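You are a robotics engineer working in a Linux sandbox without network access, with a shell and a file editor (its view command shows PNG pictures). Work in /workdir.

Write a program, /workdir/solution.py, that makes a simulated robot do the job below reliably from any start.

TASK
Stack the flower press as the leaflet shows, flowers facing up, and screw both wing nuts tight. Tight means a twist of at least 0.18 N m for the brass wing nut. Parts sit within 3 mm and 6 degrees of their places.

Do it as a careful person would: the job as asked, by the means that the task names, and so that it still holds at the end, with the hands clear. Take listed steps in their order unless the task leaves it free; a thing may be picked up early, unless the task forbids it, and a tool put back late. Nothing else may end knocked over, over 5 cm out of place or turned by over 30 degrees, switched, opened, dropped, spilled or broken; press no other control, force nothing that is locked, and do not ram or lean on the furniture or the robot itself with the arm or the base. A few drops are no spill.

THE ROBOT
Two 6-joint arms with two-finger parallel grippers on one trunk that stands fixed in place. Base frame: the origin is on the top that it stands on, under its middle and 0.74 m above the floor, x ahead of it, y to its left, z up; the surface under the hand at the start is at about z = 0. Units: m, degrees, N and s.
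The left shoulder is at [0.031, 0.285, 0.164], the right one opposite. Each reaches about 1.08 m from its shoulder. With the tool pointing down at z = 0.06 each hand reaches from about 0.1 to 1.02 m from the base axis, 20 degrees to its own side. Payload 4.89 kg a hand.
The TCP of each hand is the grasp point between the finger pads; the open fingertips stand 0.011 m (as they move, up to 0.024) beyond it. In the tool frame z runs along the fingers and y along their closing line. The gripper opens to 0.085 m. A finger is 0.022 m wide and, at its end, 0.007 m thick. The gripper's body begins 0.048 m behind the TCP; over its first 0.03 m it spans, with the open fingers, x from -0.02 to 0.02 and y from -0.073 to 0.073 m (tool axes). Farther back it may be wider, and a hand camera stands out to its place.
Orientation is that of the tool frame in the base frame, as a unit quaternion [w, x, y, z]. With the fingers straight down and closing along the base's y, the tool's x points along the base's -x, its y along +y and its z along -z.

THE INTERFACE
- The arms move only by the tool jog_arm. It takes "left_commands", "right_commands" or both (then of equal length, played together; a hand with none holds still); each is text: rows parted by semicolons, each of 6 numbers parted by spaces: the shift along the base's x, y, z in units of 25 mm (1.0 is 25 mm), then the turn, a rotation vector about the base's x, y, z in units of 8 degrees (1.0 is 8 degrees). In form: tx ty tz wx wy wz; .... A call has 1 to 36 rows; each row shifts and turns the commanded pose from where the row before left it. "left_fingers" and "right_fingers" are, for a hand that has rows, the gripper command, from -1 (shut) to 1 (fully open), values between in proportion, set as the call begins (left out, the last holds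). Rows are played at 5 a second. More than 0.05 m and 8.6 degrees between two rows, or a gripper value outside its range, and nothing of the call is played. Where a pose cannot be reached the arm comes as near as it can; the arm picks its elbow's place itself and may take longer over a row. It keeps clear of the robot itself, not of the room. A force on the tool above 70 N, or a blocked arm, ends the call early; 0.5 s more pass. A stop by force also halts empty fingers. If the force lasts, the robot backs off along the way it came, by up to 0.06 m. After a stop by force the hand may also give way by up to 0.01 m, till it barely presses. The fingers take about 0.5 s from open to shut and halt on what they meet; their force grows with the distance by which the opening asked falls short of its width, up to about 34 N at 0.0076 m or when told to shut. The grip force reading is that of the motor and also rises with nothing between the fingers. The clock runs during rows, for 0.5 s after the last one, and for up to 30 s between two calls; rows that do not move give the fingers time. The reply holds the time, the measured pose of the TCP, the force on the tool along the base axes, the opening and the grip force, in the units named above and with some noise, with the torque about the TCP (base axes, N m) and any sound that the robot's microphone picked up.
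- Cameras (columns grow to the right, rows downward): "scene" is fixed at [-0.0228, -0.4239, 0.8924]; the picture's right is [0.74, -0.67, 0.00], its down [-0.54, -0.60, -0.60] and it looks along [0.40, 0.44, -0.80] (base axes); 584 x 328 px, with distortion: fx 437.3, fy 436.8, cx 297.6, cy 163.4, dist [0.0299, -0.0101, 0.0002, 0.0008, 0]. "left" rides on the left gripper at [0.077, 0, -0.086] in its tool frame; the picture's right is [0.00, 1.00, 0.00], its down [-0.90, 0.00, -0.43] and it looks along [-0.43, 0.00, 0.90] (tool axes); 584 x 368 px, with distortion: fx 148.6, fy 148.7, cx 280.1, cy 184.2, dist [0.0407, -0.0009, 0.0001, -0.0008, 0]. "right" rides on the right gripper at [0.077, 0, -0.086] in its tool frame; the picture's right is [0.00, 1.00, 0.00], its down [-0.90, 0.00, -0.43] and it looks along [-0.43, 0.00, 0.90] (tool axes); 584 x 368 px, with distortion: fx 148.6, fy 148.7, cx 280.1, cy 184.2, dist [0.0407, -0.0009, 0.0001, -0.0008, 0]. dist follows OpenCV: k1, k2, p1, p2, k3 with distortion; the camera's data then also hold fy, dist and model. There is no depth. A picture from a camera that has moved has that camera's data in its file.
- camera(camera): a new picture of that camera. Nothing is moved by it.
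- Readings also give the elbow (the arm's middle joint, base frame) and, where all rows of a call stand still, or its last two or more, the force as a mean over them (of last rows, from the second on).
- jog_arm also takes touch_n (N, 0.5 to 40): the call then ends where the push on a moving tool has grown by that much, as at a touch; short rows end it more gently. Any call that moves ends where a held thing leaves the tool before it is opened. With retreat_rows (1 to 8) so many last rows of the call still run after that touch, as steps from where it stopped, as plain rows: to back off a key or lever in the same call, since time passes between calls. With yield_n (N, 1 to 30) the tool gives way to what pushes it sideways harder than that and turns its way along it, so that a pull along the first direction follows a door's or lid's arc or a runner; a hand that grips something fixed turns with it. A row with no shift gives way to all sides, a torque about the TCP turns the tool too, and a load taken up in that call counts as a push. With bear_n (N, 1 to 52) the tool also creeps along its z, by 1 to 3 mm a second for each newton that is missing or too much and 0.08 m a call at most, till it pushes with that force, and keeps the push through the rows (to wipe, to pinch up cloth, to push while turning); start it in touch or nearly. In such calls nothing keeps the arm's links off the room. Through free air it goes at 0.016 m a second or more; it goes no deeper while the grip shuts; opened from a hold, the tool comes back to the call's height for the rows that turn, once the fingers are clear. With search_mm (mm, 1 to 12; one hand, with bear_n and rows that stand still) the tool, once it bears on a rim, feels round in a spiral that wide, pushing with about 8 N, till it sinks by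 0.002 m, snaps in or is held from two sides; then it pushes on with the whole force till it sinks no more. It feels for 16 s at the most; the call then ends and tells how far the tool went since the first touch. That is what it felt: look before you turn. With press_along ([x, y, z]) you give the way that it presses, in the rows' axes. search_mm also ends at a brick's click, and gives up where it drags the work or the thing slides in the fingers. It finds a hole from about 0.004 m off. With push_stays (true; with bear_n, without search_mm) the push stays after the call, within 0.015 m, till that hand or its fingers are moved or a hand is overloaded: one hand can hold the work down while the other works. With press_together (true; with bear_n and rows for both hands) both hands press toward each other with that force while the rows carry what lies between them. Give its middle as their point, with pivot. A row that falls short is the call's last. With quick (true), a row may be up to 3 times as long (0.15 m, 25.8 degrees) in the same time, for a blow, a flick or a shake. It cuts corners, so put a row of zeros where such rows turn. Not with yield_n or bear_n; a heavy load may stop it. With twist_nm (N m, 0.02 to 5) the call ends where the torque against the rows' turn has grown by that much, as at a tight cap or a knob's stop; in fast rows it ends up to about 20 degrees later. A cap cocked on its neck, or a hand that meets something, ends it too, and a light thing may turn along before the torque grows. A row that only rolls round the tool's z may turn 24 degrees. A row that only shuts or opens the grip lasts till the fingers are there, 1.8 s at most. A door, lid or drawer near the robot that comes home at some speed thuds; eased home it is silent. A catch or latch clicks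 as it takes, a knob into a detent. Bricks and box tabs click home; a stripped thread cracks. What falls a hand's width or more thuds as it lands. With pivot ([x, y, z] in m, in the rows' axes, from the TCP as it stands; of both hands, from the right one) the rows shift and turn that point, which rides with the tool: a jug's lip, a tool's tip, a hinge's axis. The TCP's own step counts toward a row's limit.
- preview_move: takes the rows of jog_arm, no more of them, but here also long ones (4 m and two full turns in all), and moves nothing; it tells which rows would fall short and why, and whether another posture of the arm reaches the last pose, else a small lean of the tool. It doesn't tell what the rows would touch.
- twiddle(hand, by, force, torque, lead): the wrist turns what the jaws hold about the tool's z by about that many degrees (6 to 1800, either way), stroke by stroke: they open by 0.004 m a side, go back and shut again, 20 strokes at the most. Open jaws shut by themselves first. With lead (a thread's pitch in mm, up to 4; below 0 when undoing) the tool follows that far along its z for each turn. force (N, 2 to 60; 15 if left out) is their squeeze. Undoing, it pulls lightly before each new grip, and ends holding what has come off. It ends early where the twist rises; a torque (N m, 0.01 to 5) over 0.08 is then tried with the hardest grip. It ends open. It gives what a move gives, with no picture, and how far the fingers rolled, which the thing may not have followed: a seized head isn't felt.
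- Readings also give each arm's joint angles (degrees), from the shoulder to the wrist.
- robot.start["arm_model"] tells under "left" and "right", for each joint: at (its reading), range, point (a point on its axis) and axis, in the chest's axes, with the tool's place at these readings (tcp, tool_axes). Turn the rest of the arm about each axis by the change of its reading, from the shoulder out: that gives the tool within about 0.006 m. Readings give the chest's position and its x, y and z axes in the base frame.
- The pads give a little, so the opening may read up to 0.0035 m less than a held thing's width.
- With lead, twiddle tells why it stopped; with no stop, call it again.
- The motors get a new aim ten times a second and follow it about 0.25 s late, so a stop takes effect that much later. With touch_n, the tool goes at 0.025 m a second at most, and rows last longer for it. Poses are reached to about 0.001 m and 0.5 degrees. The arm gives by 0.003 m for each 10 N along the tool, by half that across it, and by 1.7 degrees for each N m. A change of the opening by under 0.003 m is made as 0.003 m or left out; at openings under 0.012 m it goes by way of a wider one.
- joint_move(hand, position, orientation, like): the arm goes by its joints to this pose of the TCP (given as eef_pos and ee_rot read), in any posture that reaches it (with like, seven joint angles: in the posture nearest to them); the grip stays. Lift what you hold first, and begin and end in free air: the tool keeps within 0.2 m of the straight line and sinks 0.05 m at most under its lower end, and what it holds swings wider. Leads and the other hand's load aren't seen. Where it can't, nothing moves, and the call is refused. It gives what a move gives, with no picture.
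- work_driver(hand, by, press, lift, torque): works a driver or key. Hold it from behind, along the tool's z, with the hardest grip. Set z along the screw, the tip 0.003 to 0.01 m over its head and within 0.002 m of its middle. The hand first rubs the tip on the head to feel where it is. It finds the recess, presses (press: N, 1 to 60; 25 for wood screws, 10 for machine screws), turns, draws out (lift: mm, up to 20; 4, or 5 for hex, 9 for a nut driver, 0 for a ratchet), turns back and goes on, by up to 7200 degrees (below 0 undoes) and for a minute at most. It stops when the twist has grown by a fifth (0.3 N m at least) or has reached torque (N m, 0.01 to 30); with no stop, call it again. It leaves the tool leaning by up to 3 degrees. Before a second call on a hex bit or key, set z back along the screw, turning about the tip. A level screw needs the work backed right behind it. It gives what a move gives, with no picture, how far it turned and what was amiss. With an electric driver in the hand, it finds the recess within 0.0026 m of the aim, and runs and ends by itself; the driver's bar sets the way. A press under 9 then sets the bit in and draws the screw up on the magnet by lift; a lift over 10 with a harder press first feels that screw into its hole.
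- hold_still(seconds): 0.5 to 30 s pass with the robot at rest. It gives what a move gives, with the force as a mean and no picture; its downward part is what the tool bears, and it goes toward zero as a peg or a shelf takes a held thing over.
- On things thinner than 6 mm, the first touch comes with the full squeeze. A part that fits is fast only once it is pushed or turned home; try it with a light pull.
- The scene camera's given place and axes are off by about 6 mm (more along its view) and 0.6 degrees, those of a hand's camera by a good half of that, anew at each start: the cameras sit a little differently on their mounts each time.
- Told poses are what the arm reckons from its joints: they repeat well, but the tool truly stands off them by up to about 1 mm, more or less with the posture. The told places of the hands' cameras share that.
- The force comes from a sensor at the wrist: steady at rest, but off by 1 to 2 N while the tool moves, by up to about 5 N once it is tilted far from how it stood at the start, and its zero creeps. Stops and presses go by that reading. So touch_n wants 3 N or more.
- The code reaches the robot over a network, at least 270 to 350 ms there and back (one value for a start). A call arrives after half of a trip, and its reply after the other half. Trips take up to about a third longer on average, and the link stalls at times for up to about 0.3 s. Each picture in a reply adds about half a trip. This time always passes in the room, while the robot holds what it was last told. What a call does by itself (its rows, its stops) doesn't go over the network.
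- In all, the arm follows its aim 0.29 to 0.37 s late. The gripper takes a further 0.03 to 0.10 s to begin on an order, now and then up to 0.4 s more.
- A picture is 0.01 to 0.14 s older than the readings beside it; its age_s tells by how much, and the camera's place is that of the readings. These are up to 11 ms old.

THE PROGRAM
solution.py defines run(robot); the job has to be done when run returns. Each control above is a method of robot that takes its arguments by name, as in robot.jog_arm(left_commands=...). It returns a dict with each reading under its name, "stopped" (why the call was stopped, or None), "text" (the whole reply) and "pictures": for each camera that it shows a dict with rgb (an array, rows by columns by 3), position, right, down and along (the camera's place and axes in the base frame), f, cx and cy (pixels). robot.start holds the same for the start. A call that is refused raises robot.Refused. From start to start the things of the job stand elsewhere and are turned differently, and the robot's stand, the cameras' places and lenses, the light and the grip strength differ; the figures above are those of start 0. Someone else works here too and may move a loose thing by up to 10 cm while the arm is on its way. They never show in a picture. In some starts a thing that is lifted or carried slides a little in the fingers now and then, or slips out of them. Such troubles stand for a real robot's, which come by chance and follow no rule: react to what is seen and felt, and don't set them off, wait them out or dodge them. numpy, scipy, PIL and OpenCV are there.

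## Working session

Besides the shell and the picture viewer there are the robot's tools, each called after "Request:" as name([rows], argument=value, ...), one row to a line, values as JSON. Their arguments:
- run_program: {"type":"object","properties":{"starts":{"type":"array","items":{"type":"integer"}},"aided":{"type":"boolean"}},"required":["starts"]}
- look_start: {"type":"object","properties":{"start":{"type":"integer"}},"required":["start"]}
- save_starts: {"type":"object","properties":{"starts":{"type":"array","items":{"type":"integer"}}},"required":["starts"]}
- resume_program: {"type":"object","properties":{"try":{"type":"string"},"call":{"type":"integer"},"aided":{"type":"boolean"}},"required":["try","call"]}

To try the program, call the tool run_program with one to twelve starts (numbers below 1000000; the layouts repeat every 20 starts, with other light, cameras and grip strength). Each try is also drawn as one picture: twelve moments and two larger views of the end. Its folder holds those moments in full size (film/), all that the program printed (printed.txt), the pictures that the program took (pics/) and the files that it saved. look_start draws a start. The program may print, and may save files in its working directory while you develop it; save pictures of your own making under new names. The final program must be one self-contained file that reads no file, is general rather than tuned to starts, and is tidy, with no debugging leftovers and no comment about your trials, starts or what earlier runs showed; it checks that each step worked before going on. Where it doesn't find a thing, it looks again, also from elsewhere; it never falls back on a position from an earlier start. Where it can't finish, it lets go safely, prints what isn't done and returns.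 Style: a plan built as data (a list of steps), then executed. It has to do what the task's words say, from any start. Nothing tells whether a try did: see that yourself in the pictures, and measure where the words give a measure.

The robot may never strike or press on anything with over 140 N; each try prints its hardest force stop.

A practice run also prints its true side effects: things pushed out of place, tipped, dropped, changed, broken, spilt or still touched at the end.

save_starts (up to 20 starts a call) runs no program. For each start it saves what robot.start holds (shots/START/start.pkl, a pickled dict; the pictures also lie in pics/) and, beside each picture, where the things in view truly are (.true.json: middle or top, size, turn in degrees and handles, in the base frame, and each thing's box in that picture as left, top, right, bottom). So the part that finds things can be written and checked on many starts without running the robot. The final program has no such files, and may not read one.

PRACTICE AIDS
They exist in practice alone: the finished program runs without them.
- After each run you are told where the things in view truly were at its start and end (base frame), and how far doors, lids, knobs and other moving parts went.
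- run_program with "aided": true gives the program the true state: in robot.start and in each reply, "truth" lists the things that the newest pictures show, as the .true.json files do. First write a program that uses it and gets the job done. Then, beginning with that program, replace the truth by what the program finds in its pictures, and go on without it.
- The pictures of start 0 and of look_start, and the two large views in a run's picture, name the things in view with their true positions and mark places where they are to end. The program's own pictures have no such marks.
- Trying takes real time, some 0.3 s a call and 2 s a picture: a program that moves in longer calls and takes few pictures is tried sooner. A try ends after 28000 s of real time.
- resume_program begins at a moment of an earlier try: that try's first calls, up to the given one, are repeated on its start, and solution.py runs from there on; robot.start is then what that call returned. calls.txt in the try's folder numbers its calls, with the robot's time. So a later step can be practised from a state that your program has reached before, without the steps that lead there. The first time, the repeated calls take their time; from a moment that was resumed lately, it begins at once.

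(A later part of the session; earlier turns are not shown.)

```bash
cd /workdir; cat dev/p1_geom.py dev/p2_vision.py
```

```text
"""Stack the flower press as its leaflet shows and screw both wing nuts tight."""
import functools
import itertools
import math
from dataclasses import dataclass, field, replace
from typing import Callable

import cv2
import numpy as np
from scipy.optimize import least_squares
from scipy.spatial.transform import Rotation

MM = 0.001
X, Y, Z = np.eye(3)

# The kit.
PLATE_LENGTH, PLATE_WIDTH = 180 * MM, 52 * MM
HOLE_OFFSET, HOLE_RADIUS = 72 * MM, 3.7 * MM
BOSS_RADIUS, BOSS_HEIGHT, WING_THICKNESS = 7.5 * MM, 8.7 * MM, 3.5 * MM
WING_OUTLINE = np.array([[5.5, 0.9], [14.85, 5], [17.3, 16.45], [15.55, 18.6], [11, 18.5],
                         [5.5, 9.3]]) * MM
THREAD_PITCH = 1 * MM
BOARD_SIZE, BOARD_TOP, BASE_SETBACK = (300 * MM, 680 * MM), 11 * MM, 55 * MM
RISER_SIZE, RISER_TOP, RISER_OFFSET = (12 * MM, 42 * MM), 21 * MM, 45 * MM
BOLT_TOP = 79 * MM
LEAFLET_SLOPE = math.tan(math.radians(27))
WORK_AREA = (0.10, -0.45), (0.62, 0.52)

# Expected errors of a pose before it is fitted: x, y, z and the turns about them.
LEVEL = (10 * MM, 10 * MM, 5 * MM, 1e-4, 1e-4, 0.1)
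FREE = (10 * MM, 10 * MM, 5 * MM, 0.05, 0.05, 0.1)
RESTING = (3 * MM, 3 * MM, 0.1 * MM, 0.002, 0.002, 0.1)
IN_HAND = (MM, MM, 0.3 * MM, 0.1, 0.1, 0.1)

# The hand, in its tool frame.
DOWN = np.diag([-1.0, 1.0, -1.0])
FULL_OPENING = 85 * MM
FINGER_HALF_WIDTH = 11 * MM
CAMERA_PLACE = np.array([77, 0, -86]) * MM
CAMERA_AXES = np.array([[0, -0.9028, -0.43], [1, 0, 0], [0, -0.43, 0.9028]])


def turn(axis, degrees):
    """The rotation matrix for a turn about an axis."""
    return Rotation.from_rotvec(unit(axis) * math.radians(degrees)).as_matrix()


def from_rotvec(vector):
    return Rotation.from_rotvec(vector).as_matrix()


def to_rotvec(matrix):
    """The rotation vector of a matrix, in degrees."""
    return Rotation.from_matrix(matrix).as_rotvec(degrees=True)


def unit(vector):
    vector = np.asarray(vector, float)
    return vector / np.maximum(np.linalg.norm(vector, axis=-1, keepdims=True), 1e-12)


def angle_between(one, other):
    return math.degrees(math.acos(np.clip(unit(one) @ unit(other), -1, 1)))


def heading(vector):
    return math.degrees(math.atan2(vector[1], vector[0]))


def wrap(degrees, period=360.0):
    return (degrees + period / 2) % period - period / 2


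def tip_reach(opening):
    """How far the fingertips stand beyond the TCP; they swing forward as they shut."""
    swing = 37 * MM - (FULL_OPENING - opening) / 2
    return math.sqrt((57.5 * MM) ** 2 - swing ** 2) - 33 * MM


@dataclass
class Pose:
    """A place and an orientation, whose columns are the frame's axes."""
    p: np.ndarray
    R: np.ndarray = field(default_factory=lambda: np.eye(3))

    def __matmul__(self, other):
        return Pose(self.p + self.R @ other.p, self.R @ other.R)

    def inverse(self):
        return Pose(-self.R.T @ self.p, self.R.T)

    def to_world(self, points):
        return np.asarray(points) @ self.R.T + self.p

    def to_local(self, points):
        return (np.asarray(points) - self.p) @ self.R

    def nudged(self, step):
        """Shifted by step[:3] and turned about its own origin by step[3:] (radians)."""
        return Pose(self.p + step[:3], from_rotvec(step[3:]) @ self.R)

    def shifted(self, shift):
        return Pose(self.p + shift, self.R)

    def advanced(self, distance):
        """Shifted along its own z."""
        return self.shifted(distance * self.R[:, 2])

    def at_height(self, z):
        return Pose(np.array([self.p[0], self.p[1], z]), self.R)

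    @property
    def yaw(self):
        return heading(self.R[:, 0])

    @property
    def tilt(self):
        return angle_between(self.R[:, 2], Z)


def flat_pose(x, y, z, yaw=0.0):
    return Pose(np.array([x, y, z], float), turn(Z, yaw))


class View:
    """A picture of a hand's camera, tied to the tool pose at which it was taken."""

    def __init__(self, picture, tcp, opening, mount):
        self.rgb = picture["rgb"].astype(np.float32)
        self.size = np.array(self.rgb.shape[1::-1])
        self.focal = np.array([picture["f"], picture.get("fy", picture["f"])])
        self.centre = np.array([picture["cx"], picture["cy"]])
        self.dist = np.array(picture.get("dist", np.zeros(5)), float)
        axes = np.column_stack([picture["right"], picture["down"], picture["along"]])
        self.tool = Pose(np.array(tcp), Rotation.from_matrix(axes @ CAMERA_AXES.T).as_matrix())
        self.opening = opening
        self.mount = mount

    def camera(self, mount=None):
        mount = self.mount if mount is None else mount
        return self.tool @ Pose(CAMERA_PLACE, CAMERA_AXES).nudged(mount)

    def project(self, points, mount=None):
        local = self.camera(mount).to_local(points)
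        depth = np.maximum(local[..., 2], 1e-3)
        x, y = np.clip(local[..., 0] / depth, -3, 3), np.clip(local[..., 1] / depth, -3, 3)
        k1, k2, p1, p2, k3 = self.dist
        r2 = x * x + y * y
        radial = 1 + r2 * (k1 + r2 * (k2 + r2 * k3))
        u = x * radial + 2 * p1 * x * y + p2 * (r2 + 2 * x * x)
        v = y * radial + 2 * p2 * x * y + p1 * (r2 + 2 * y * y)
        return np.stack([u, v], -1) * self.focal + self.centre

    def sample(self, pixels, image=None):
        """Interpolated values at an array of rows by columns by 2 pixel places."""
        image = self.rgb if image is None else image
        return cv2.remap(image, pixels.astype(np.float32), None, cv2.INTER_CUBIC,
                         borderMode=cv2.BORDER_REPLICATE)

    def balanced(self):
        """The picture without its colour cast: most of what it shows is grey or white."""
        colours = self.rgb[: self.size[1] * 2 // 3 : 2, ::2].reshape(-1, 3)
        colours = tint(colours[(colours.min(axis=1) > 45) & (colours.max(axis=1) < 250)])[:, :2]
        cast = np.zeros(2)
        for spread in (0.25, 0.15, 0.08, 0.08):
            near = np.linalg.norm(colours - cast, axis=1) < spread
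            cast = np.median(colours[near], axis=0) if near.any() else cast
        gains = np.exp([-cast[0], 0, cast[1]])
        return np.minimum(self.rgb * gains / gains.min(), 255).astype(np.float32)

    def facing(self, pose):
        """The cosine of the angle at which the camera looks onto a face."""
        return unit(self.camera().p - pose.p) @ pose.R[:, 2]

    def sees(self, points, border=4):
        """Which points lie inside the picture and are not hidden by the hand itself."""
        pixels = self.project(points)
        seen = np.all((pixels > border) & (pixels < self.size - 1 - border), axis=-1)
        seen &= self.camera().to_local(points)[..., 2] > 0.01
        eye = CAMERA_PLACE + self.mount[:3]
        rays = self.tool.to_local(points) - eye
        tip, inner = tip_reach(self.opening) + 3 * MM, self.opening / 2 - 3 * MM
        for x, front in ((20 * MM, -15 * MM), (12 * MM, tip), (0, tip), (-12 * MM, tip)):
            share = (x - eye[0]) / np.minimum(rays[..., 0], -1e-9)
            side = np.abs(eye[1] + share * rays[..., 1])
            ahead = eye[2] + share * rays[..., 2]
            outer = inner + 18 * MM + np.clip(tip - 20 * MM - ahead, 0, 40 * MM)
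            fingers = (ahead < front) & (side > inner) & (side < outer)
            body = (ahead < -32 * MM) & (side < outer)
            seen &= ~((share < 1) & (fingers | body))
        return seen


def other_face(pose, thickness):
    return pose @ Pose(-thickness * Z, turn(X, 180))


def plate_outline():
    """Points on the edges of a plate's upper face, with the directions that lead off it."""
    points, outward = [], []
    for sign in (-1, 1):
        for x in np.linspace(-0.47, 0.47, 28) * PLATE_LENGTH:
            points.append([x, sign * PLATE_WIDTH / 2, 0])
            outward.append(sign * Y)
        for y in np.linspace(-0.42, 0.42, 12) * PLATE_WIDTH:
            points.append([sign * PLATE_LENGTH / 2, y, 0])
            outward.append(sign * X)
        for angle in range(0, 360, 30):
            radial = turn(Z, angle) @ X
            points.append(sign * HOLE_OFFSET * X + HOLE_RADIUS * radial)
            outward.append(-radial)
    return np.array(points), np.array(outward)


OUTLINE, OUTWARD = plate_outline()
ON_HOLE = np.abs(OUTLINE[:, 1]) < HOLE_RADIUS * 1.01
ON_HOLE &= np.abs(OUTLINE[:, 0]) < HOLE_OFFSET + HOLE_RADIUS * 1.01
EDGE_BIAS = 0.2  # pixels by which blur may make a bright face look larger or smaller


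@dataclass
class Edges:
    """Where a view shows points of a plate's outline, measured across the edge."""
    view: View
    index: np.ndarray
    pixels: np.ndarray
    normals: np.ndarray
    expected: int

    def misfit(self, pose, mount=None):
        drawn = self.view.project(pose.to_world(OUTLINE[self.index]), mount)
        return np.sum((drawn - self.pixels) * self.normals, axis=1)


def find_edges(view, pose, thickness, reach, use=True):
    """Looks up to reach metres either way for the first colour step off the plate's face."""
    points, outward = pose.to_world(OUTLINE), OUTWARD @ pose.R.T
    pixels = view.project(points)
    along = unit(view.project(points + MM * np.cross(pose.R[:, 2], outward)) - pixels)
    across = view.project(points + MM * outward) - pixels
    normals = unit(across - along * np.sum(across * along, axis=1, keepdims=True))
    scale = np.sum(across * normals, axis=1) / MM
    flank = np.sum((view.project(points - thickness * pose.R[:, 2]) - pixels) * normals, axis=1)
    usable = use & view.sees(points) & view.sees(points + 2 * MM * outward) & (scale > 200)
    usable &= view.facing(pose) > 0.25
    if reach < 2 * MM:
        usable &= np.where(ON_HOLE, scale * HOLE_RADIUS > 2.2, (flank < 0.3) | (flank > 3.5))
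    else:
        usable &= ~ON_HOLE
    steps = np.arange(-16, 16.01, 0.25)
    line = pixels[:, None] + steps[:, None] * normals[:, None]
    spread = np.where(ON_HOLE, 0.3, 1.0)[:, None, None] * along[:, None]
    profile = sum(view.sample(line + k * spread) for k in (-1, 0, 1)) / 3
    profile = cv2.GaussianBlur(profile, (15, 1), 2.0)
    slope = np.linalg.norm(np.gradient(profile, steps, axis=1), axis=2)
    window = np.abs(steps) <= np.clip(reach * scale, 1.5, 14)[:, None]
    peak = np.zeros_like(window)
    peak[:, 1:-1] = (slope[:, 1:-1] >= slope[:, :-2]) & (slope[:, 1:-1] > slope[:, 2:])
    strongest = np.max(slope * window, axis=1, keepdims=True)
    peak &= window & (slope > np.maximum(6.0, 0.45 * strongest))
    index = np.flatnonzero(usable & peak.any(axis=1))
    at = np.argmax(peak[index], axis=1)
    before, top, after = (slope[index, at + k] for k in (-1, 0, 1))
    offset = steps[at] + 0.125 * (before - after) / (before - 2 * top + after)
    found = pixels[index] + offset[:, None] * normals[index]
    return Edges(view, index, found, normals[index], int(usable.sum()))


def fit_plate(views, pose, thickness, slack, reaches=(12 * MM, 4 * MM, 1.5 * MM, MM), use=True):
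    """Fits a plate's upper face to the views. Slack is the expected error of each of the
    pose's six numbers. Returns the pose and the share of its outline that the views confirm."""
    state, slack = np.zeros(7), np.array([*slack, EDGE_BIAS])
    for reach in reaches:
        edges = [find_edges(view, pose.nudged((state * slack)[:6]), thickness, reach, use)
                 for view in views]

        def misfit(share):
            step = share * slack
            moved = pose.nudged(step[:6])
            return np.concatenate([e.misfit(moved) + step[6] for e in edges] + [0.3 * share])

        blur = 1.0 if reach > 2 * MM else 0.3
        fit = least_squares(misfit, state, loss="cauchy", f_scale=blur)
        state = fit.x
    confirmed = np.sum(np.abs(fit.fun[:-7]) < 0.6)
    return pose.nudged((state * slack)[:6]), confirmed / max(sum(e.expected for e in edges), 30)


def calibrate(views, plates, mount):
    """Finds how the camera really sits on the hand, from level plates (pose, thickness) seen in
    many views. Changes mount in place and returns the plates' poses and the median misfit."""
    poses = [pose for pose, _ in plates]
    units = np.array([MM, MM, MM, 0.01, 0.01, 0.01])
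    for reach in (8 * MM, 4 * MM, 1.5 * MM, MM):
        edges = [(k, find_edges(view, pose, plates[k][1], reach))
                 for k, pose in enumerate(poses) for view in views]
        edges = [(k, e) for k, e in edges if len(e.index) > 8]

        def moved(state):
            return [pose.nudged(units * [x, y, 0, 0, 0, yaw])
                    for pose, (x, y, yaw) in zip(poses, state[7:].reshape(-1, 3))]

        def misfit(state):
            now, trial = moved(state), mount + state[:6] * units
            return np.concatenate([e.misfit(now[k], trial) + state[6] for k, e in edges]
                                  + [0.01 * state])

        fit = least_squares(misfit, np.zeros(7 + 3 * len(poses)), loss="cauchy",
                            f_scale=1.0 if reach > 2 * MM else 0.3)
        mount += fit.x[:6] * units
        poses = moved(fit.x)
    return poses, float(np.median(np.abs(fit.fun)))


def tint(rgb):
    """A colour's log ratios red over green and green over blue, and its log brightness."""
    logs = np.log(np.maximum(rgb, 0) + 3)
    return np.stack([logs[..., 0] - logs[..., 1], logs[..., 1] - logs[..., 2], logs.mean(-1)], -1)


def tint_distance(rgb, colour):
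    """How far colours are from a tint, of which a bright picture may clip some channels."""
    shades = np.exp([colour[0], 0, -colour[1]])
    weakest = np.argmin(shades)
    exposure = np.minimum(rgb[..., weakest] / shades[weakest], 300 / shades.max())
    expected = np.minimum(exposure[..., None] * shades + 3 * (shades - 1), 255)
    return np.linalg.norm((tint(rgb) - tint(expected))[..., :2], axis=-1)


class Map:
    """The work area as seen from above, pieced together from views. It shows the level z, or,
    given a bench, the surface that far above the bench."""

    CELL = 2 * MM

    def __init__(self, views, z, bench=None):
        xs, ys = (np.arange(a, b, self.CELL) for a, b in zip(*WORK_AREA))
        self.points = np.stack([*np.meshgrid(xs, ys, indexing="ij"),
                                np.full((len(xs), len(ys)), z)], -1)
        if bench:
            self.points[..., 2] += bench.height(self.points)
        self.rgb = np.zeros(self.points.shape, np.float32)
        steepest = np.zeros(self.points.shape[:2])
        for view in views:
            rays = unit(view.camera().p - self.points)
            steep = rays[..., 2] * view.sees(self.points)
            for distance in np.arange(10, 110, 14) * MM if bench else ():
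                steep *= bench.clearance(self.points + distance * rays) > 0
            better = steep > steepest
            self.rgb[better] = view.sample(view.project(self.points), view.balanced())[better]
            steepest = np.maximum(steep, steepest)
        self.seen = steepest > 0.4

    def brass_spots(self):
        """The middles of brass blobs of about a wing nut's size."""
        brass = cv2.blur(brassiness(self.rgb) * self.seen, (3, 3))
        _, labels, stats, _ = cv2.connectedComponentsWithStats(np.uint8(brass > 0.06))
        areas = stats[:, 4] * (self.CELL / MM) ** 2
        return [np.median(self.points[labels == label], axis=0)
                for label, area in enumerate(areas) if 100 < area < 1800]

    def likeness(self, colour):
        """How much each cell looks like a plate of this tint; a neutral one has to be bright."""
        distance = tint_distance(self.rgb, colour)
        if np.linalg.norm(colour) < 0.1:
            return 2 * tint(self.rgb)[..., 2] - 10 * np.maximum(distance - 0.06, 0)
        return np.exp(-0.5 * (distance / (0.05 + 0.12 * np.linalg.norm(colour))) ** 2)

    def plates(self, colour, count):
        """The poses of the best plate-shaped patches of a tint, best first."""
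        likeness = self.likeness(colour).astype(np.float32)
        likeness[~self.seen] = np.median(likeness[self.seen])
        rows, columns = likeness.shape
        side = int(math.hypot(rows, columns))
        length, width = (int(size / self.CELL) for size in (PLATE_LENGTH, PLATE_WIDTH))
        best, yaws = np.zeros_like(likeness), np.zeros_like(likeness)
        for yaw in range(0, 180, 5):
            warp = cv2.getRotationMatrix2D((columns / 2, rows / 2), 90 - yaw, 1)
            warp[:, 2] += (side - columns) / 2, (side - rows) / 2
            turned = cv2.warpAffine(likeness, warp, (side, side), borderMode=cv2.BORDER_REPLICATE)
            inside = cv2.blur(turned, (length - 5, width - 5))
            flanks, ends = cv2.blur(turned, (length - 5, 3)), cv2.blur(turned, (3, width - 5))
            around = [np.roll(flanks, k * (width // 2 + 4), 0) for k in (-1, 1)]
            around += [np.roll(ends, k * (length // 2 + 7), 1) for k in (-1, 1)]
            score = inside - (np.max(around, 0) + np.mean(around, 0)) / 2
            score = cv2.warpAffine(score, warp, (columns, rows), flags=cv2.WARP_INVERSE_MAP)
            yaws[score > best] = yaw
            best = np.maximum(best, score)
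        best *= self.seen
        found = []
        while len(found) < count and best.max() > 0.2:
            cell = np.unravel_index(np.argmax(best), best.shape)
            found.append(flat_pose(*self.points[cell], yaws[cell]))
            away = np.abs(found[-1].to_local(self.points))
            best[(away[..., 0] < 0.8 * PLATE_LENGTH) & (away[..., 1] < 0.8 * PLATE_WIDTH)] = 0
        return found


def face_of(view, pose):
    """The colour of a plate's face, and whether its middle strip carries a print."""
    spots = [[[x, y, 0] for x in np.linspace(-40, 40, 41)] for y in (-21, -9, -5, 0, 5, 9, 21)]
    points = pose.to_world(np.array(spots) * MM)
    colours, seen = view.sample(view.project(points), view.balanced()), view.sees(points)
    if seen[1:-1].sum() < 50:
        return None, False
    strip = tint(colours[1:-1][seen[1:-1]])
    off = np.abs(strip - np.median(strip, axis=0)) / [0.1, 0.15, 0.25]
    log("      print", np.mean(off.max(axis=1) > 1))
    return np.median(colours[seen], axis=0), np.mean(off.max(axis=1) > 1) > 0.1


def bolt_tip(view, guess):
    """The middle of a steel bolt's tip that is seen from straight above, against the wood."""
    steps = np.linspace(-7, 7, 57) * MM
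    offsets = np.stack([*np.meshgrid(steps, steps), np.zeros((57, 57))], -1)
    radius = np.linalg.norm(offsets, axis=-1)
    for _ in range(4):
        rgb = view.sample(view.project(guess + offsets), view.balanced())
        warmth = rgb[..., 0] - rgb[..., 2]
        wood = np.median(warmth[(radius > 6 * MM) & (radius < 7 * MM)])
        steel = np.clip((0.8 - warmth / max(wood, 10)) / 0.6, 0, 1) * (radius < 6 * MM)
        if not 12 < steel.sum() * (steps[1] - steps[0]) ** 2 / MM ** 2 < 60:
            return None
        guess = guess + np.tensordot(steel, offsets, 2) / steel.sum()
    return guess


def find_leaflet(views, edge):
    """The foot line of the leaflet behind the board's edge: where the views agree on its print."""
    across, up = np.meshgrid(np.linspace(-0.2, 0.2, 140), np.linspace(0.005, 0.2, 70))
    face = np.stack([up * LEAFLET_SLOPE, across, up], -1)
    greys = [view.rgb.mean(axis=-1) for view in views]
    seen = np.array([view.sees(edge.to_world(face + 30 * MM * X)) for view in views])

    def agreement(foot):
        images = [view.sample(view.project(foot.to_world(face)), grey)
                  for view, grey in zip(views, greys)]
        prints = seen * [cv2.GaussianBlur(image, (0, 0), 0.8) - cv2.GaussianBlur(image, (0, 0), 4)
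                         for image in images]
        squares = np.sum(prints ** 2, axis=0)
        return np.sum(prints.sum(axis=0) ** 2 - squares) / np.sum(squares * (seen.sum(axis=0) - 1))

    foot = edge @ Pose(36 * MM * X)
    for count, gap, yaw in ((12, 3 * MM, 2.0), (3, MM, 0.7), (2, 0.4 * MM, 0.3)):
        foot = max((foot @ flat_pose(i * gap, 0, 0, k * yaw)
                    for i in range(-count, count + 1) for k in range(-2, 3)), key=agreement)
    log("leaflet", edge.to_local(foot.p), foot.yaw, agreement(foot))
    return foot if agreement(foot) > 0.4 else edge
```

```bash
cd /workdir; cat dev/p2a_search.py dev/p3_hand.py
```

```text
def plate_probes():
    """Points on a plate's face, and four rows of points a little way off its four sides."""
    steps = np.linspace(-1, 1, 7)
    face = [[85 * x, y, 0] for x in steps for y in (-23, -12, 12, 23)]
    flanks = [[80 * x, side * 33, -4] for side in (-1, 1) for x in steps]
    ends = [[side * 98, 20 * y, -4] for side in (-1, 1) for y in steps]
    return np.array(face + flanks + ends) * MM


PROBES = plate_probes()


class PlateSearch:
    """Seeks a plate that may lie tilted in any way, as a patch of its tint in several views.
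    A state is the middle of its upper face, then its yaw, pitch and roll in degrees."""

    def __init__(self, views, colour, board):
        self.views, self.board = views, board
        self.neutral = np.linalg.norm(colour) < 0.1
        self.images = [np.float32(self.likeness(view, np.array(colour))) for view in views]
        self.random = np.random.default_rng(0)

    def likeness(self, view, colour):
        """How much each pixel looks like the plate. A neutral one is warmer than the bluish
        board, and brighter unless it is shaded."""
        rgb = cv2.blur(view.balanced(), (3, 3))
        distance = tint_distance(rgb, colour)
        if not self.neutral:
            return np.exp(-0.5 * (distance / (0.05 + 0.12 * np.linalg.norm(colour))) ** 2)
        spots = self.board.to_world(np.mgrid[-0.14:0.14:15j, -0.32:0.32:30j, 0:1].T[0])
        tints = np.float32(tint(rgb))
        tints -= np.median(view.sample(view.project(spots), tints)[view.sees(spots)], axis=0)
        warmth, brightness = tints[..., 0] + tints[..., 1], tints[..., 2]
        likeness = np.clip(12 * warmth + 1.5 * brightness - 0.25, 0, 1) * (distance < 0.1)
        return cv2.morphologyEx(likeness, cv2.MORPH_OPEN, np.ones((3, 3)))

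    def against_board(self, view, points):
        eye, local = self.board.to_local(view.camera().p), self.board.to_local(points)
        ground = eye + (local - eye) * eye[2] / (eye[2] - local[..., 2:])
        return np.all(np.abs(ground[..., :2]) < np.array(BOARD_SIZE) / 2 - 5 * MM, axis=-1)

    @staticmethod
    def axes(states):
        return Rotation.from_euler("ZYX", states[..., 3:], degrees=True).as_matrix()

    def score(self, states):
        return self.contrast(states[:, None, :3] + PROBES @ self.axes(states).transpose(0, 2, 1))

    def contrast(self, points):
        """For sets of probes, how much more the face looks like the plate than its surroundings."""
        normals = unit(np.cross(points[:, 3] - points[:, 0], points[:, 4] - points[:, 0]))
        total, weight = 0.1, 0.4
        for view, image in zip(self.views, self.images):
            facing = np.abs(np.sum(unit(view.camera().p - points) * normals[:, None], axis=-1))
            seen = np.minimum(2 * facing, 1) * view.sees(points)
            seen *= self.against_board(view, points) if self.neutral else 1
            total += np.clip(view.sample(view.project(points), image), 0, 1) * seen
            weight += seen
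        face, around = np.split(total / weight, 2, axis=1)
        around = around.reshape(len(points), 4, -1).mean(axis=-1)
        return face.mean(axis=1) - (around.max(axis=1) + around.mean(axis=1)) / 2

    def refined(self, state):
        """The best state near a state: trials are drawn from the best ones of the round before."""
        spread = np.diag(np.square([15 * MM, 15 * MM, 15 * MM, 8, 12, 15]))
        for _ in range(14):
            trials = self.random.multivariate_normal(state, spread, 400)
            best = trials[np.argsort(-self.score(trials))[:40]]
            spread = 0.3 * spread + 0.7 * (best - state).T @ (best - state) / len(best)
            state = best.mean(axis=0)
        return state

    def pose(self, state):
        axes = self.axes(state)
        return Pose(state[:3], axes if axes[2, 2] > 0 else axes @ turn(X, 180))

    def anywhere(self):
        """Rough poses in the whole work area, best first."""
        low, high = WORK_AREA
        states = self.random.uniform([*low, 15 * MM, -90, -20, -70], [*high, 80 * MM, 90, 20, 70], (30000, 6))
        scores, found = self.score(states), []
        for _ in range(6):
            best = states[np.argmax(scores)]
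            found.append(self.refined(best))
            for state in (best, found[-1]):
                scores[np.linalg.norm(states[:, :2] - state[:2], axis=1) < 60 * MM] = -1
        scores = self.score(np.array(found))
        log("   patches", [(self.pose(state), score) for state, score in zip(found, scores) if score > 0.25])
        return [self.pose(found[k]) for k in np.argsort(-scores)[:3] if scores[k] > 0.3]

    def near(self, guess, thickness):
        """The pose that suits the views best near a guess, and the share of its outline that
        they confirm."""
        fits = []
        for roll in (-65, -30, 0, 30, 65):
            pose = self.pose(self.refined(np.array([*guess.p, guess.yaw, 0, roll])))
            pose, share = fit_plate(self.views, pose, thickness, FREE)
            contrast = self.contrast(pose.to_world(PROBES)[None])[0]
            fits.append((contrast + share / 2, pose, share * (contrast > 0.35)))
            log("   near", pose, pose.R[:, 2], contrast, share)
        return max(fits, key=lambda fit: fit[0])[1:]
class Trouble(Exception):
    """A step did not go as planned."""


def downward(x, y, z, yaw=0.0):
    """A tool pose with the fingers straight down; the camera looks in the direction of yaw."""
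    return Pose(np.array([x, y, z], float), turn(Z, yaw) @ DOWN)


def lean_and_yaw(orientation):
    """Splits a tool orientation into a lean (rotation vector, radians) and a yaw before it."""
    back = -orientation[:, 2]
    lean = unit(np.cross(Z, back)) * math.acos(np.clip(back[2], -1, 1))
    return lean, heading(-from_rotvec(-lean) @ orientation[:, 0])


class Hand:
    """One arm with its gripper and its camera."""

    SHIFT_UNIT, TURN_UNIT, MOST_ROWS = 25 * MM, 8.0, 36
    WRIST_RANGE = 168.0

    def __init__(self, robot, side):
        self.robot, self.side = robot, side
        self.mount = np.zeros(6)
        self.asked = FULL_OPENING
        self.foot = np.array(robot.start["arm_model"][side]["point"][0][:2])
        self.read(robot.start)

    def read(self, reply):
        w, x, y, z = reply[f"{self.side}_ee_rot"]
        self.pose = Pose(np.array(reply[f"{self.side}_eef_pos"]),
                         Rotation.from_quat([x, y, z, w]).as_matrix())
        self.force = np.array(reply[f"{self.side}_force"])
        self.torque = np.array(reply[f"{self.side}_torque"])
        self.opening = reply[f"{self.side}_grip_width"]
        self.wrist = reply[f"{self.side}_joint angles"][-1]
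        self.stopped = reply["stopped"]

    def rows(self, steps):
        scale = [self.SHIFT_UNIT] * 3 + [self.TURN_UNIT] * 3
        return ";".join(" ".join(f"{v:.4f}" for v in step / scale) for step in np.array(steps))

    def jog(self, steps, opening=None, **options):
        """Plays steps (shift in m, turn in degrees). Returns whether all of them were played."""
        if opening is not None:
            self.asked = float(np.clip(opening, 0, FULL_OPENING))
            options[f"{self.side}_fingers"] = 2 * self.asked / FULL_OPENING - 1
        for first in range(0, len(steps), self.MOST_ROWS):
            options[f"{self.side}_commands"] = self.rows(steps[first:first + self.MOST_ROWS])
            self.read(self.robot.jog_arm(**options))
            if self.stopped and "left the tool" in self.stopped:
                raise Trouble("the part slipped out of the fingers")
            if self.stopped:
                return False
        return True

    def free_yaw(self, point):
        """The yaw at which the wrist stands in the middle of its range, at a point."""
        reach = point[:2] - self.foot
        offset = math.degrees(math.asin(min(0.127 / np.linalg.norm(reach), 1)))
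        return heading(reach) + (offset if self.side == "left" else -offset)

    def can_roll_to(self, pose):
        return abs(wrap(lean_and_yaw(pose.R)[1] - self.free_yaw(pose.p))) < self.WRIST_RANGE

    def route(self, targets, stride):
        """Steps along straight lines through the targets, never rolling the wrist past its end."""
        steps, here = [], self.pose
        for target in targets:
            ends = []
            for pose in (here, target):
                lean, yaw = lean_and_yaw(pose.R)
                middle = self.free_yaw(pose.p)
                ends.append(np.array([*pose.p, *lean, middle + wrap(yaw - middle)]))
            change = ends[1] - ends[0]
            if target is not targets[-1] and np.abs(change).max() < 1e-6:
                continue
            swing = math.degrees(np.linalg.norm(change[3:6])) + abs(change[6])
            count = max(1, math.ceil(np.linalg.norm(change[:3]) / stride), math.ceil(swing / 8.4))
            for k in range(1, count + 1):
                state = ends[0] + change * k / count
                pose = Pose(state[:3], from_rotvec(state[3:6]) @ turn(Z, state[6]) @ DOWN)
                steps.append([*(pose.p - here.p), *to_rotvec(pose.R @ here.R.T)])
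                here = pose
            if count > 1 and target is not targets[-1]:
                steps.append(np.zeros(6))
        return steps

    def move(self, *targets, stride=35 * MM, **options):
        """Goes through the targets; raises if the hand is stopped or falls short."""
        for way in (targets, targets[-1:]):
            if not self.jog(self.route(way, stride), **options):
                raise Trouble(f"the hand was stopped: {self.stopped}")
            miss = np.linalg.norm(self.pose.p - targets[-1].p)
            if not 5 * MM < miss < 25 * MM:
                break
        if miss > 8 * MM:
            raise Trouble("the hand cannot reach its aim")

    def settle(self, target, within=0.25 * MM):
        """Takes out what is left of the way to a pose in free air."""
        for _ in range(4):
            shift, twist = target.p - self.pose.p, to_rotvec(target.R @ self.pose.R.T)
            if np.linalg.norm(shift) < within and np.linalg.norm(twist) < 0.25:
                return
            self.jog(self.route([target], 10 * MM) + [np.zeros(6)])

    def shift(self, way, stride=20 * MM, **options):
        """Shifts the commanded pose. Returns whether the whole way was gone."""
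        count = max(1, math.ceil(np.linalg.norm(way) / stride))
        return self.jog([[*(np.array(way) / count), 0, 0, 0]] * count, **options)

    def feel(self, way, force=4):
        """Creeps along a way until it touches something. Returns whether it did."""
        return not self.shift(way, stride=3 * MM, touch_n=force)

    def roll(self, degrees, sink=0.0, stride=8.0, **options):
        """Turns about the vertical while sinking. Returns whether the whole turn was made."""
        count = max(1, math.ceil(abs(degrees) / stride))
        return self.jog([np.array([0, 0, -sink, 0, 0, degrees]) / count] * count, **options)

    @property
    def yaw(self):
        """The yaw of a downward hand, counted on from the middle of the wrist's range."""
        middle = self.free_yaw(self.pose.p)
        return middle + wrap(lean_and_yaw(self.pose.R)[1] - middle)

    def grip(self, opening):
        self.jog([np.zeros(6)], opening)

    @property
    def holds(self):
        return self.opening > self.asked + 1.5 * MM

    def rest(self):
        """Stands still for a moment, which gives steady force readings."""
        self.jog([np.zeros(6)] * 2)

    def look(self):
        picture = self.robot.camera(camera=self.side)["pictures"][self.side]
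        return View(picture, self.pose.p, self.opening, self.mount)

    def over(self, point, height, yaw):
        """The downward pose that puts the camera straight above a point."""
        pose = downward(point[0], point[1], height, yaw)
        return pose.shifted(-(pose.R @ (CAMERA_PLACE + self.mount[:3])) * [1, 1, 0])
```

```bash
cd /workdir; cat dev/p3b_bench.py
```

```text
@functools.lru_cache(maxsize=None)
def hand_points(opening):
    """Points on the outside of the hand, in its tool frame."""
    tip, inner = tip_reach(opening) / MM, opening / 2 / MM
    slices = [(tip - back, (-half, half), (inner, inner + thick), spacing)
              for back, half, thick, spacing in ((0, 11, 7, 6), (18, 11, 9, 12), (30, 14, 18, 15),
                                                 (45, 20, 28, 15))]
    slices += [(-48, (-20, 20), (0, 64 + inner / 4.7), 15), (-55, (-50, -28), (0, 25), 25),
               (-72, (60, 98), (0, 22), 20), (-150, (-45, 45), (0, 45), 45),
               (-242, (-60, 60), (0, 60), 60)]

    def spread(low, high, spacing):
        return np.linspace(low, high, 1 + math.ceil((high - low) / spacing))

    return MM * np.array([[x, side * y, z] for z, xs, ys, spacing in slices for side in (-1, 1)
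                          for x in spread(*xs, spacing) for y in spread(*ys, spacing)])


class Bench:
    """What stands on the table, as level blocks and the leaning leaflet behind them."""

    def __init__(self, base):
        ahead = wrap(base.yaw - 90, 180)
        self.board = flat_pose(*base.p[:2], BOARD_TOP, ahead) @ Pose(BASE_SETBACK * X)
        self.edge = self.board.at_height(0) @ Pose(BOARD_SIZE[0] / 2 * X)
        self.leaflet = self.edge
        self.blocks = {"board": (self.board, BOARD_SIZE)}

    def mark_nuts(self, spots):
        """Replaces the blocks that stand for loose nuts."""
        for k in range(4):
            self.blocks.pop(("nut", k), None)
        for k, spot in enumerate(spots[:4]):
            self.blocks["nut", k] = Pose(spot + 8 * MM * Z), (30 * MM, 30 * MM)

    def height(self, points, margin=0.0):
        """The height of what lies under the points, with every block grown by the margin."""
        top = np.maximum(self.leaflet.to_local(points)[..., 0] + margin, 0) / LEAFLET_SLOPE
        for pose, size in self.blocks.values():
            local = np.abs(pose.to_local(points))
            inside = (local[..., 0] < size[0] / 2 + margin) & (local[..., 1] < size[1] / 2 + margin)
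            top = np.maximum(top, inside * pose.p[2])
        return top

    def clearance(self, points, margin=0.0):
        return points[..., 2] - self.height(points, margin)

    def fitted(self, grasp):
        """A grasp, held back so far that the fingertips are clear. None if that is more than it
        can spare, or if the rest of the hand has no room."""
        points = np.vstack([hand_points(grasp.opening), hand_points(grasp.width)])
        is_tip = points[:, 2] > 10 * MM

        def clear(part, backs):
            trials = grasp.pose.to_world(part - np.reshape(backs, (-1, 1, 1)) * Z)
            return self.clearance(trials, 1.2 * MM).min(axis=1) > 0

        if not clear(points, grasp.spare):
            return None
        backs = np.linspace(0, grasp.spare, 20)
        back = backs[np.argmax(clear(points[is_tip], backs))]
        if not clear(points[~is_tip], (back - MM, back + 15 * MM)).all():
            return None
        return replace(grasp, pose=grasp.pose.advanced(-back), grounded=back > 0,
                       cost=grasp.cost + 5 * max(1.5 - (grasp.spare - back) / MM, 0))

    def on_leaflet(self, pose):
        """Whether a plate seen at a pose would have to be one of the leaflet's drawings."""
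        return self.leaflet.to_local(pose.p)[0] > -15 * MM

    def off_leaflet(self, pose):
        """The nearest pose at which the hand may turn freely."""
        beyond = self.leaflet.to_local(pose.p)[0] + 40 * MM
        return pose.shifted(-max(beyond, 0) * self.leaflet.R[:, 0])

    def settled(self, nut):
        """A measured nut's pose, corrected for the way it has to rest on what is under it."""
        for rest, near in ((0, 10), (90, 14), (120, 8)):
            if abs(nut.tilt - rest) < near:
                middle = Pose(nut.to_world(NUT_MIDDLE),
                              turn(np.cross(Z, nut.R[:, 2]), rest - nut.tilt) @ nut.R)
                nut = middle @ Pose(-NUT_MIDDLE)
        gap = self.clearance(nut.to_world(NUT_POINTS), -1.5 * MM).min()
        return nut.shifted(-gap * Z) if abs(gap) < 3.5 * MM else nut


@dataclass
class Grasp:
    """A pose at which to shut the jaws from an opening on a thing of some width."""
    pose: Pose
    width: float
    opening: float
    spare: float  # how far the hand may stay behind the pose
    cost: float
    square: bool = False  # a plate that is held so can be stacked
    grounded: bool = False  # the fingertips reach down to what the thing lies on

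    def resembles(self, other):
        apart = self.pose.inverse() @ other.pose
        return np.linalg.norm(apart.p[:2]) < 2 * MM and np.linalg.norm(to_rotvec(apart.R)) < 6


@dataclass
class NutGrip:
    """A way to hold the nut, in millimetres in its frame. The pads have to reach past each
    contact by the least cover, and if they can by the full one. They may stand beside the
    centre by the leeway."""
    axis: np.ndarray
    width: float
    centre: tuple
    contacts: list
    least: float
    full: float
    leeway: float
    cost: float


BY_BOSS = NutGrip(Y, 15.0, (0, 0, 7.5), [(0, 7.5)], 3, 5, leeway=6, cost=0)
BY_WING_TIPS = NutGrip(X, 34.6, (0, 0, 13.5), [(-17.3, 16.45), (17.3, 16.45)], 1.2, 6, leeway=6, cost=2)
BY_ENDS = NutGrip(Z, 18.6, (0, 0, 9.3), [(-11, 18.5), (11, 18.5)], 1.2, 5, leeway=7, cost=1)
BY_ONE_WING = [NutGrip(Y, 3.5, (side * 12, 0, 14), [(side * 12, 15)], 1, 4, leeway=5, cost=3)
               for side in (-1, 1)]
BY_CORNERS = [NutGrip(unit([side, 0, 1]), 18.6, (0, 0, 10), [(-side * 14.85, 5), (side * 15.55, 18.6)],
                      1.2, 5, leeway=4, cost=6) for side in (-1, 1)]
NUT_GRIPS = BY_BOSS, BY_WING_TIPS, BY_ENDS, *BY_ONE_WING, *BY_CORNERS
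PITCHES = -24, -16, -8, -4, 0, 4, 8, 16, 24
MOST_LEAN = 72.0  # of the tool, when it sets a nut down
MOST_TOTTER = 27.0  # from this tilt a nut still falls onto its seat


def can_stand_up(axis):
    """Whether a nut with this axis in the tool frame can be set down on its seat."""
    lean = angle_between(axis, -Z)
    return lean < 35 or (lean < MOST_LEAN + MOST_TOTTER and abs(heading(axis)) < 25)


def squared_up(held, line, middle):
    """A thing's pose in the tool frame, once the jaws have centred a point of it and turned a
    line of it to their closing line."""
    line = held.R @ line
    line = line * np.sign(line[1])
    axes = turn(np.cross(line, Y), angle_between(line, Y)) @ held.R
    return Pose(held.to_world(middle) * [1, 0, 1], axes) @ Pose(-middle)


def pinch(pose, body, contacts, least, full, width, cost):
    """The grasp along a pose's axes that has a body's points in the middle between the pads.
    These reach past each contact by the full cover, and have to by the least."""
    depth = pose.to_local(contacts)[..., 2].min(axis=1).max() + full
    points = pose.to_local(body)
    span = points[points[:, 2] < depth + MM, 1]
    place = np.array([0, (span.max() + span.min()) / 2, depth - tip_reach(width)])
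    return Grasp(pose @ Pose(place), width, round(np.ptp(span) + 10 * MM, 3), full - least, cost)


def nut_grasps(nut):
    """Grasps on a nut from above, best first."""
    options = []
    for grip, side, swivel, pitch, bank in itertools.product(
            NUT_GRIPS, (-1, 1), range(-16, 17, 8), PITCHES, range(-20, 21, 4)):
        line = side * nut.R @ grip.axis
        askew = abs(math.degrees(math.asin(np.clip(line[2], -1, 1))) - bank)
        if askew <= 20:
            axes = turn(Z, heading(line) - 90 + swivel) @ turn(X, bank) @ turn(Y, pitch) @ DOWN
            cost = grip.cost + 0.1 * abs(pitch) + 0.3 * max(abs(bank) - 4, 0) + 0.2 * abs(swivel)
            cost += 0.05 * askew + 0.2 * max(askew - 15, 0) + 5 * (not can_stand_up(nut.R[:, 2] @ axes))
            options += [(cost + share ** 2, grip, axes, share) for share in (0, -0.7, 0.7, -1, 1)]
    for cost, grip, axes, share in sorted(options, key=lambda option: option[0]):
        pose = Pose(nut.to_world(np.array(grip.centre) * MM), axes) @ Pose(share * grip.leeway * MM * X)
        faces = [[[x, y * WING_THICKNESS / 2 / MM, z] for y in (-1, 1)] for x, z in grip.contacts]
        yield pinch(pose, nut.to_world(NUT_POINTS), nut.to_world(np.array(faces) * MM),
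                    grip.least * MM, grip.full * MM, grip.width * MM, cost)


def plate_grasps(pose, thickness):
    """Grasps on a plate, best first: across its width or, if it leans steeply, by its faces.
    The slant runs from 0, along the plate's normal, to 90, down its slope."""
    high = 1 if pose.R[2, 1] > 0 else -1
    ahead = 0 if abs(wrap(pose.yaw - 60)) < 90 else 180
    section = np.array([[[0, y, z] for z in (0, -thickness)]
                        for y in np.linspace(high, -high, 14) * PLATE_WIDTH / 2])
    grasps = []
    for offset, flip, pitch, slant in itertools.product(
            (0, 20, -20, 40, -40, 60, -60, 76, -76), (0, 180), (0, 20, -20), (0, 10, 20, 30, 60, 75, 90)):
        axes = turn(X, -high * slant) @ turn(Z, ahead + flip) @ turn(Y, pitch) @ DOWN
        tool, cut = pose @ Pose(offset * MM * X, axes), pose.to_world(section + offset * MM * X)
        lean, askew = 180 - tool.tilt, min(slant, 90 - slant)
        square = abs(offset) <= 40 and pitch == slant == 0
        cost = 0.1 * (abs(offset) + abs(pitch) + lean) + 0.2 * askew + bool(flip) + 15 * (not square)
        if slant < 45:
            width = np.ptp(tool.to_local(cut)[..., 1])
            grasp = pinch(tool, cut.reshape(-1, 3), cut[[0, -1]], 3 * MM, thickness - 1.5 * MM, width, cost)
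        else:
            grasp = pinch(tool, cut.reshape(-1, 3), cut[:1], 12 * MM, 22 * MM, thickness, cost)
            grasp.opening += 6 * MM
        if lean < 52:
            grasps.append(replace(grasp, square=square))
    return sorted(grasps, key=lambda grasp: grasp.cost)


def touchdowns(home, thickness):
    """Poses in which a plate has one long edge on the risers under a place, the flattest first."""
    for roll, side, yaw in itertools.product(range(0, 80, 10), (-1, 1), (0, 180)):
        edge = np.array([0, side * PLATE_WIDTH / 2, -thickness])
        place = edge * Y * (0.7 if roll else 1)
        yield (home.at_height(RISER_TOP) @ Pose(np.zeros(3), turn(Z, yaw))
               @ Pose(place, turn(X, -side * roll)) @ Pose(-edge))
```

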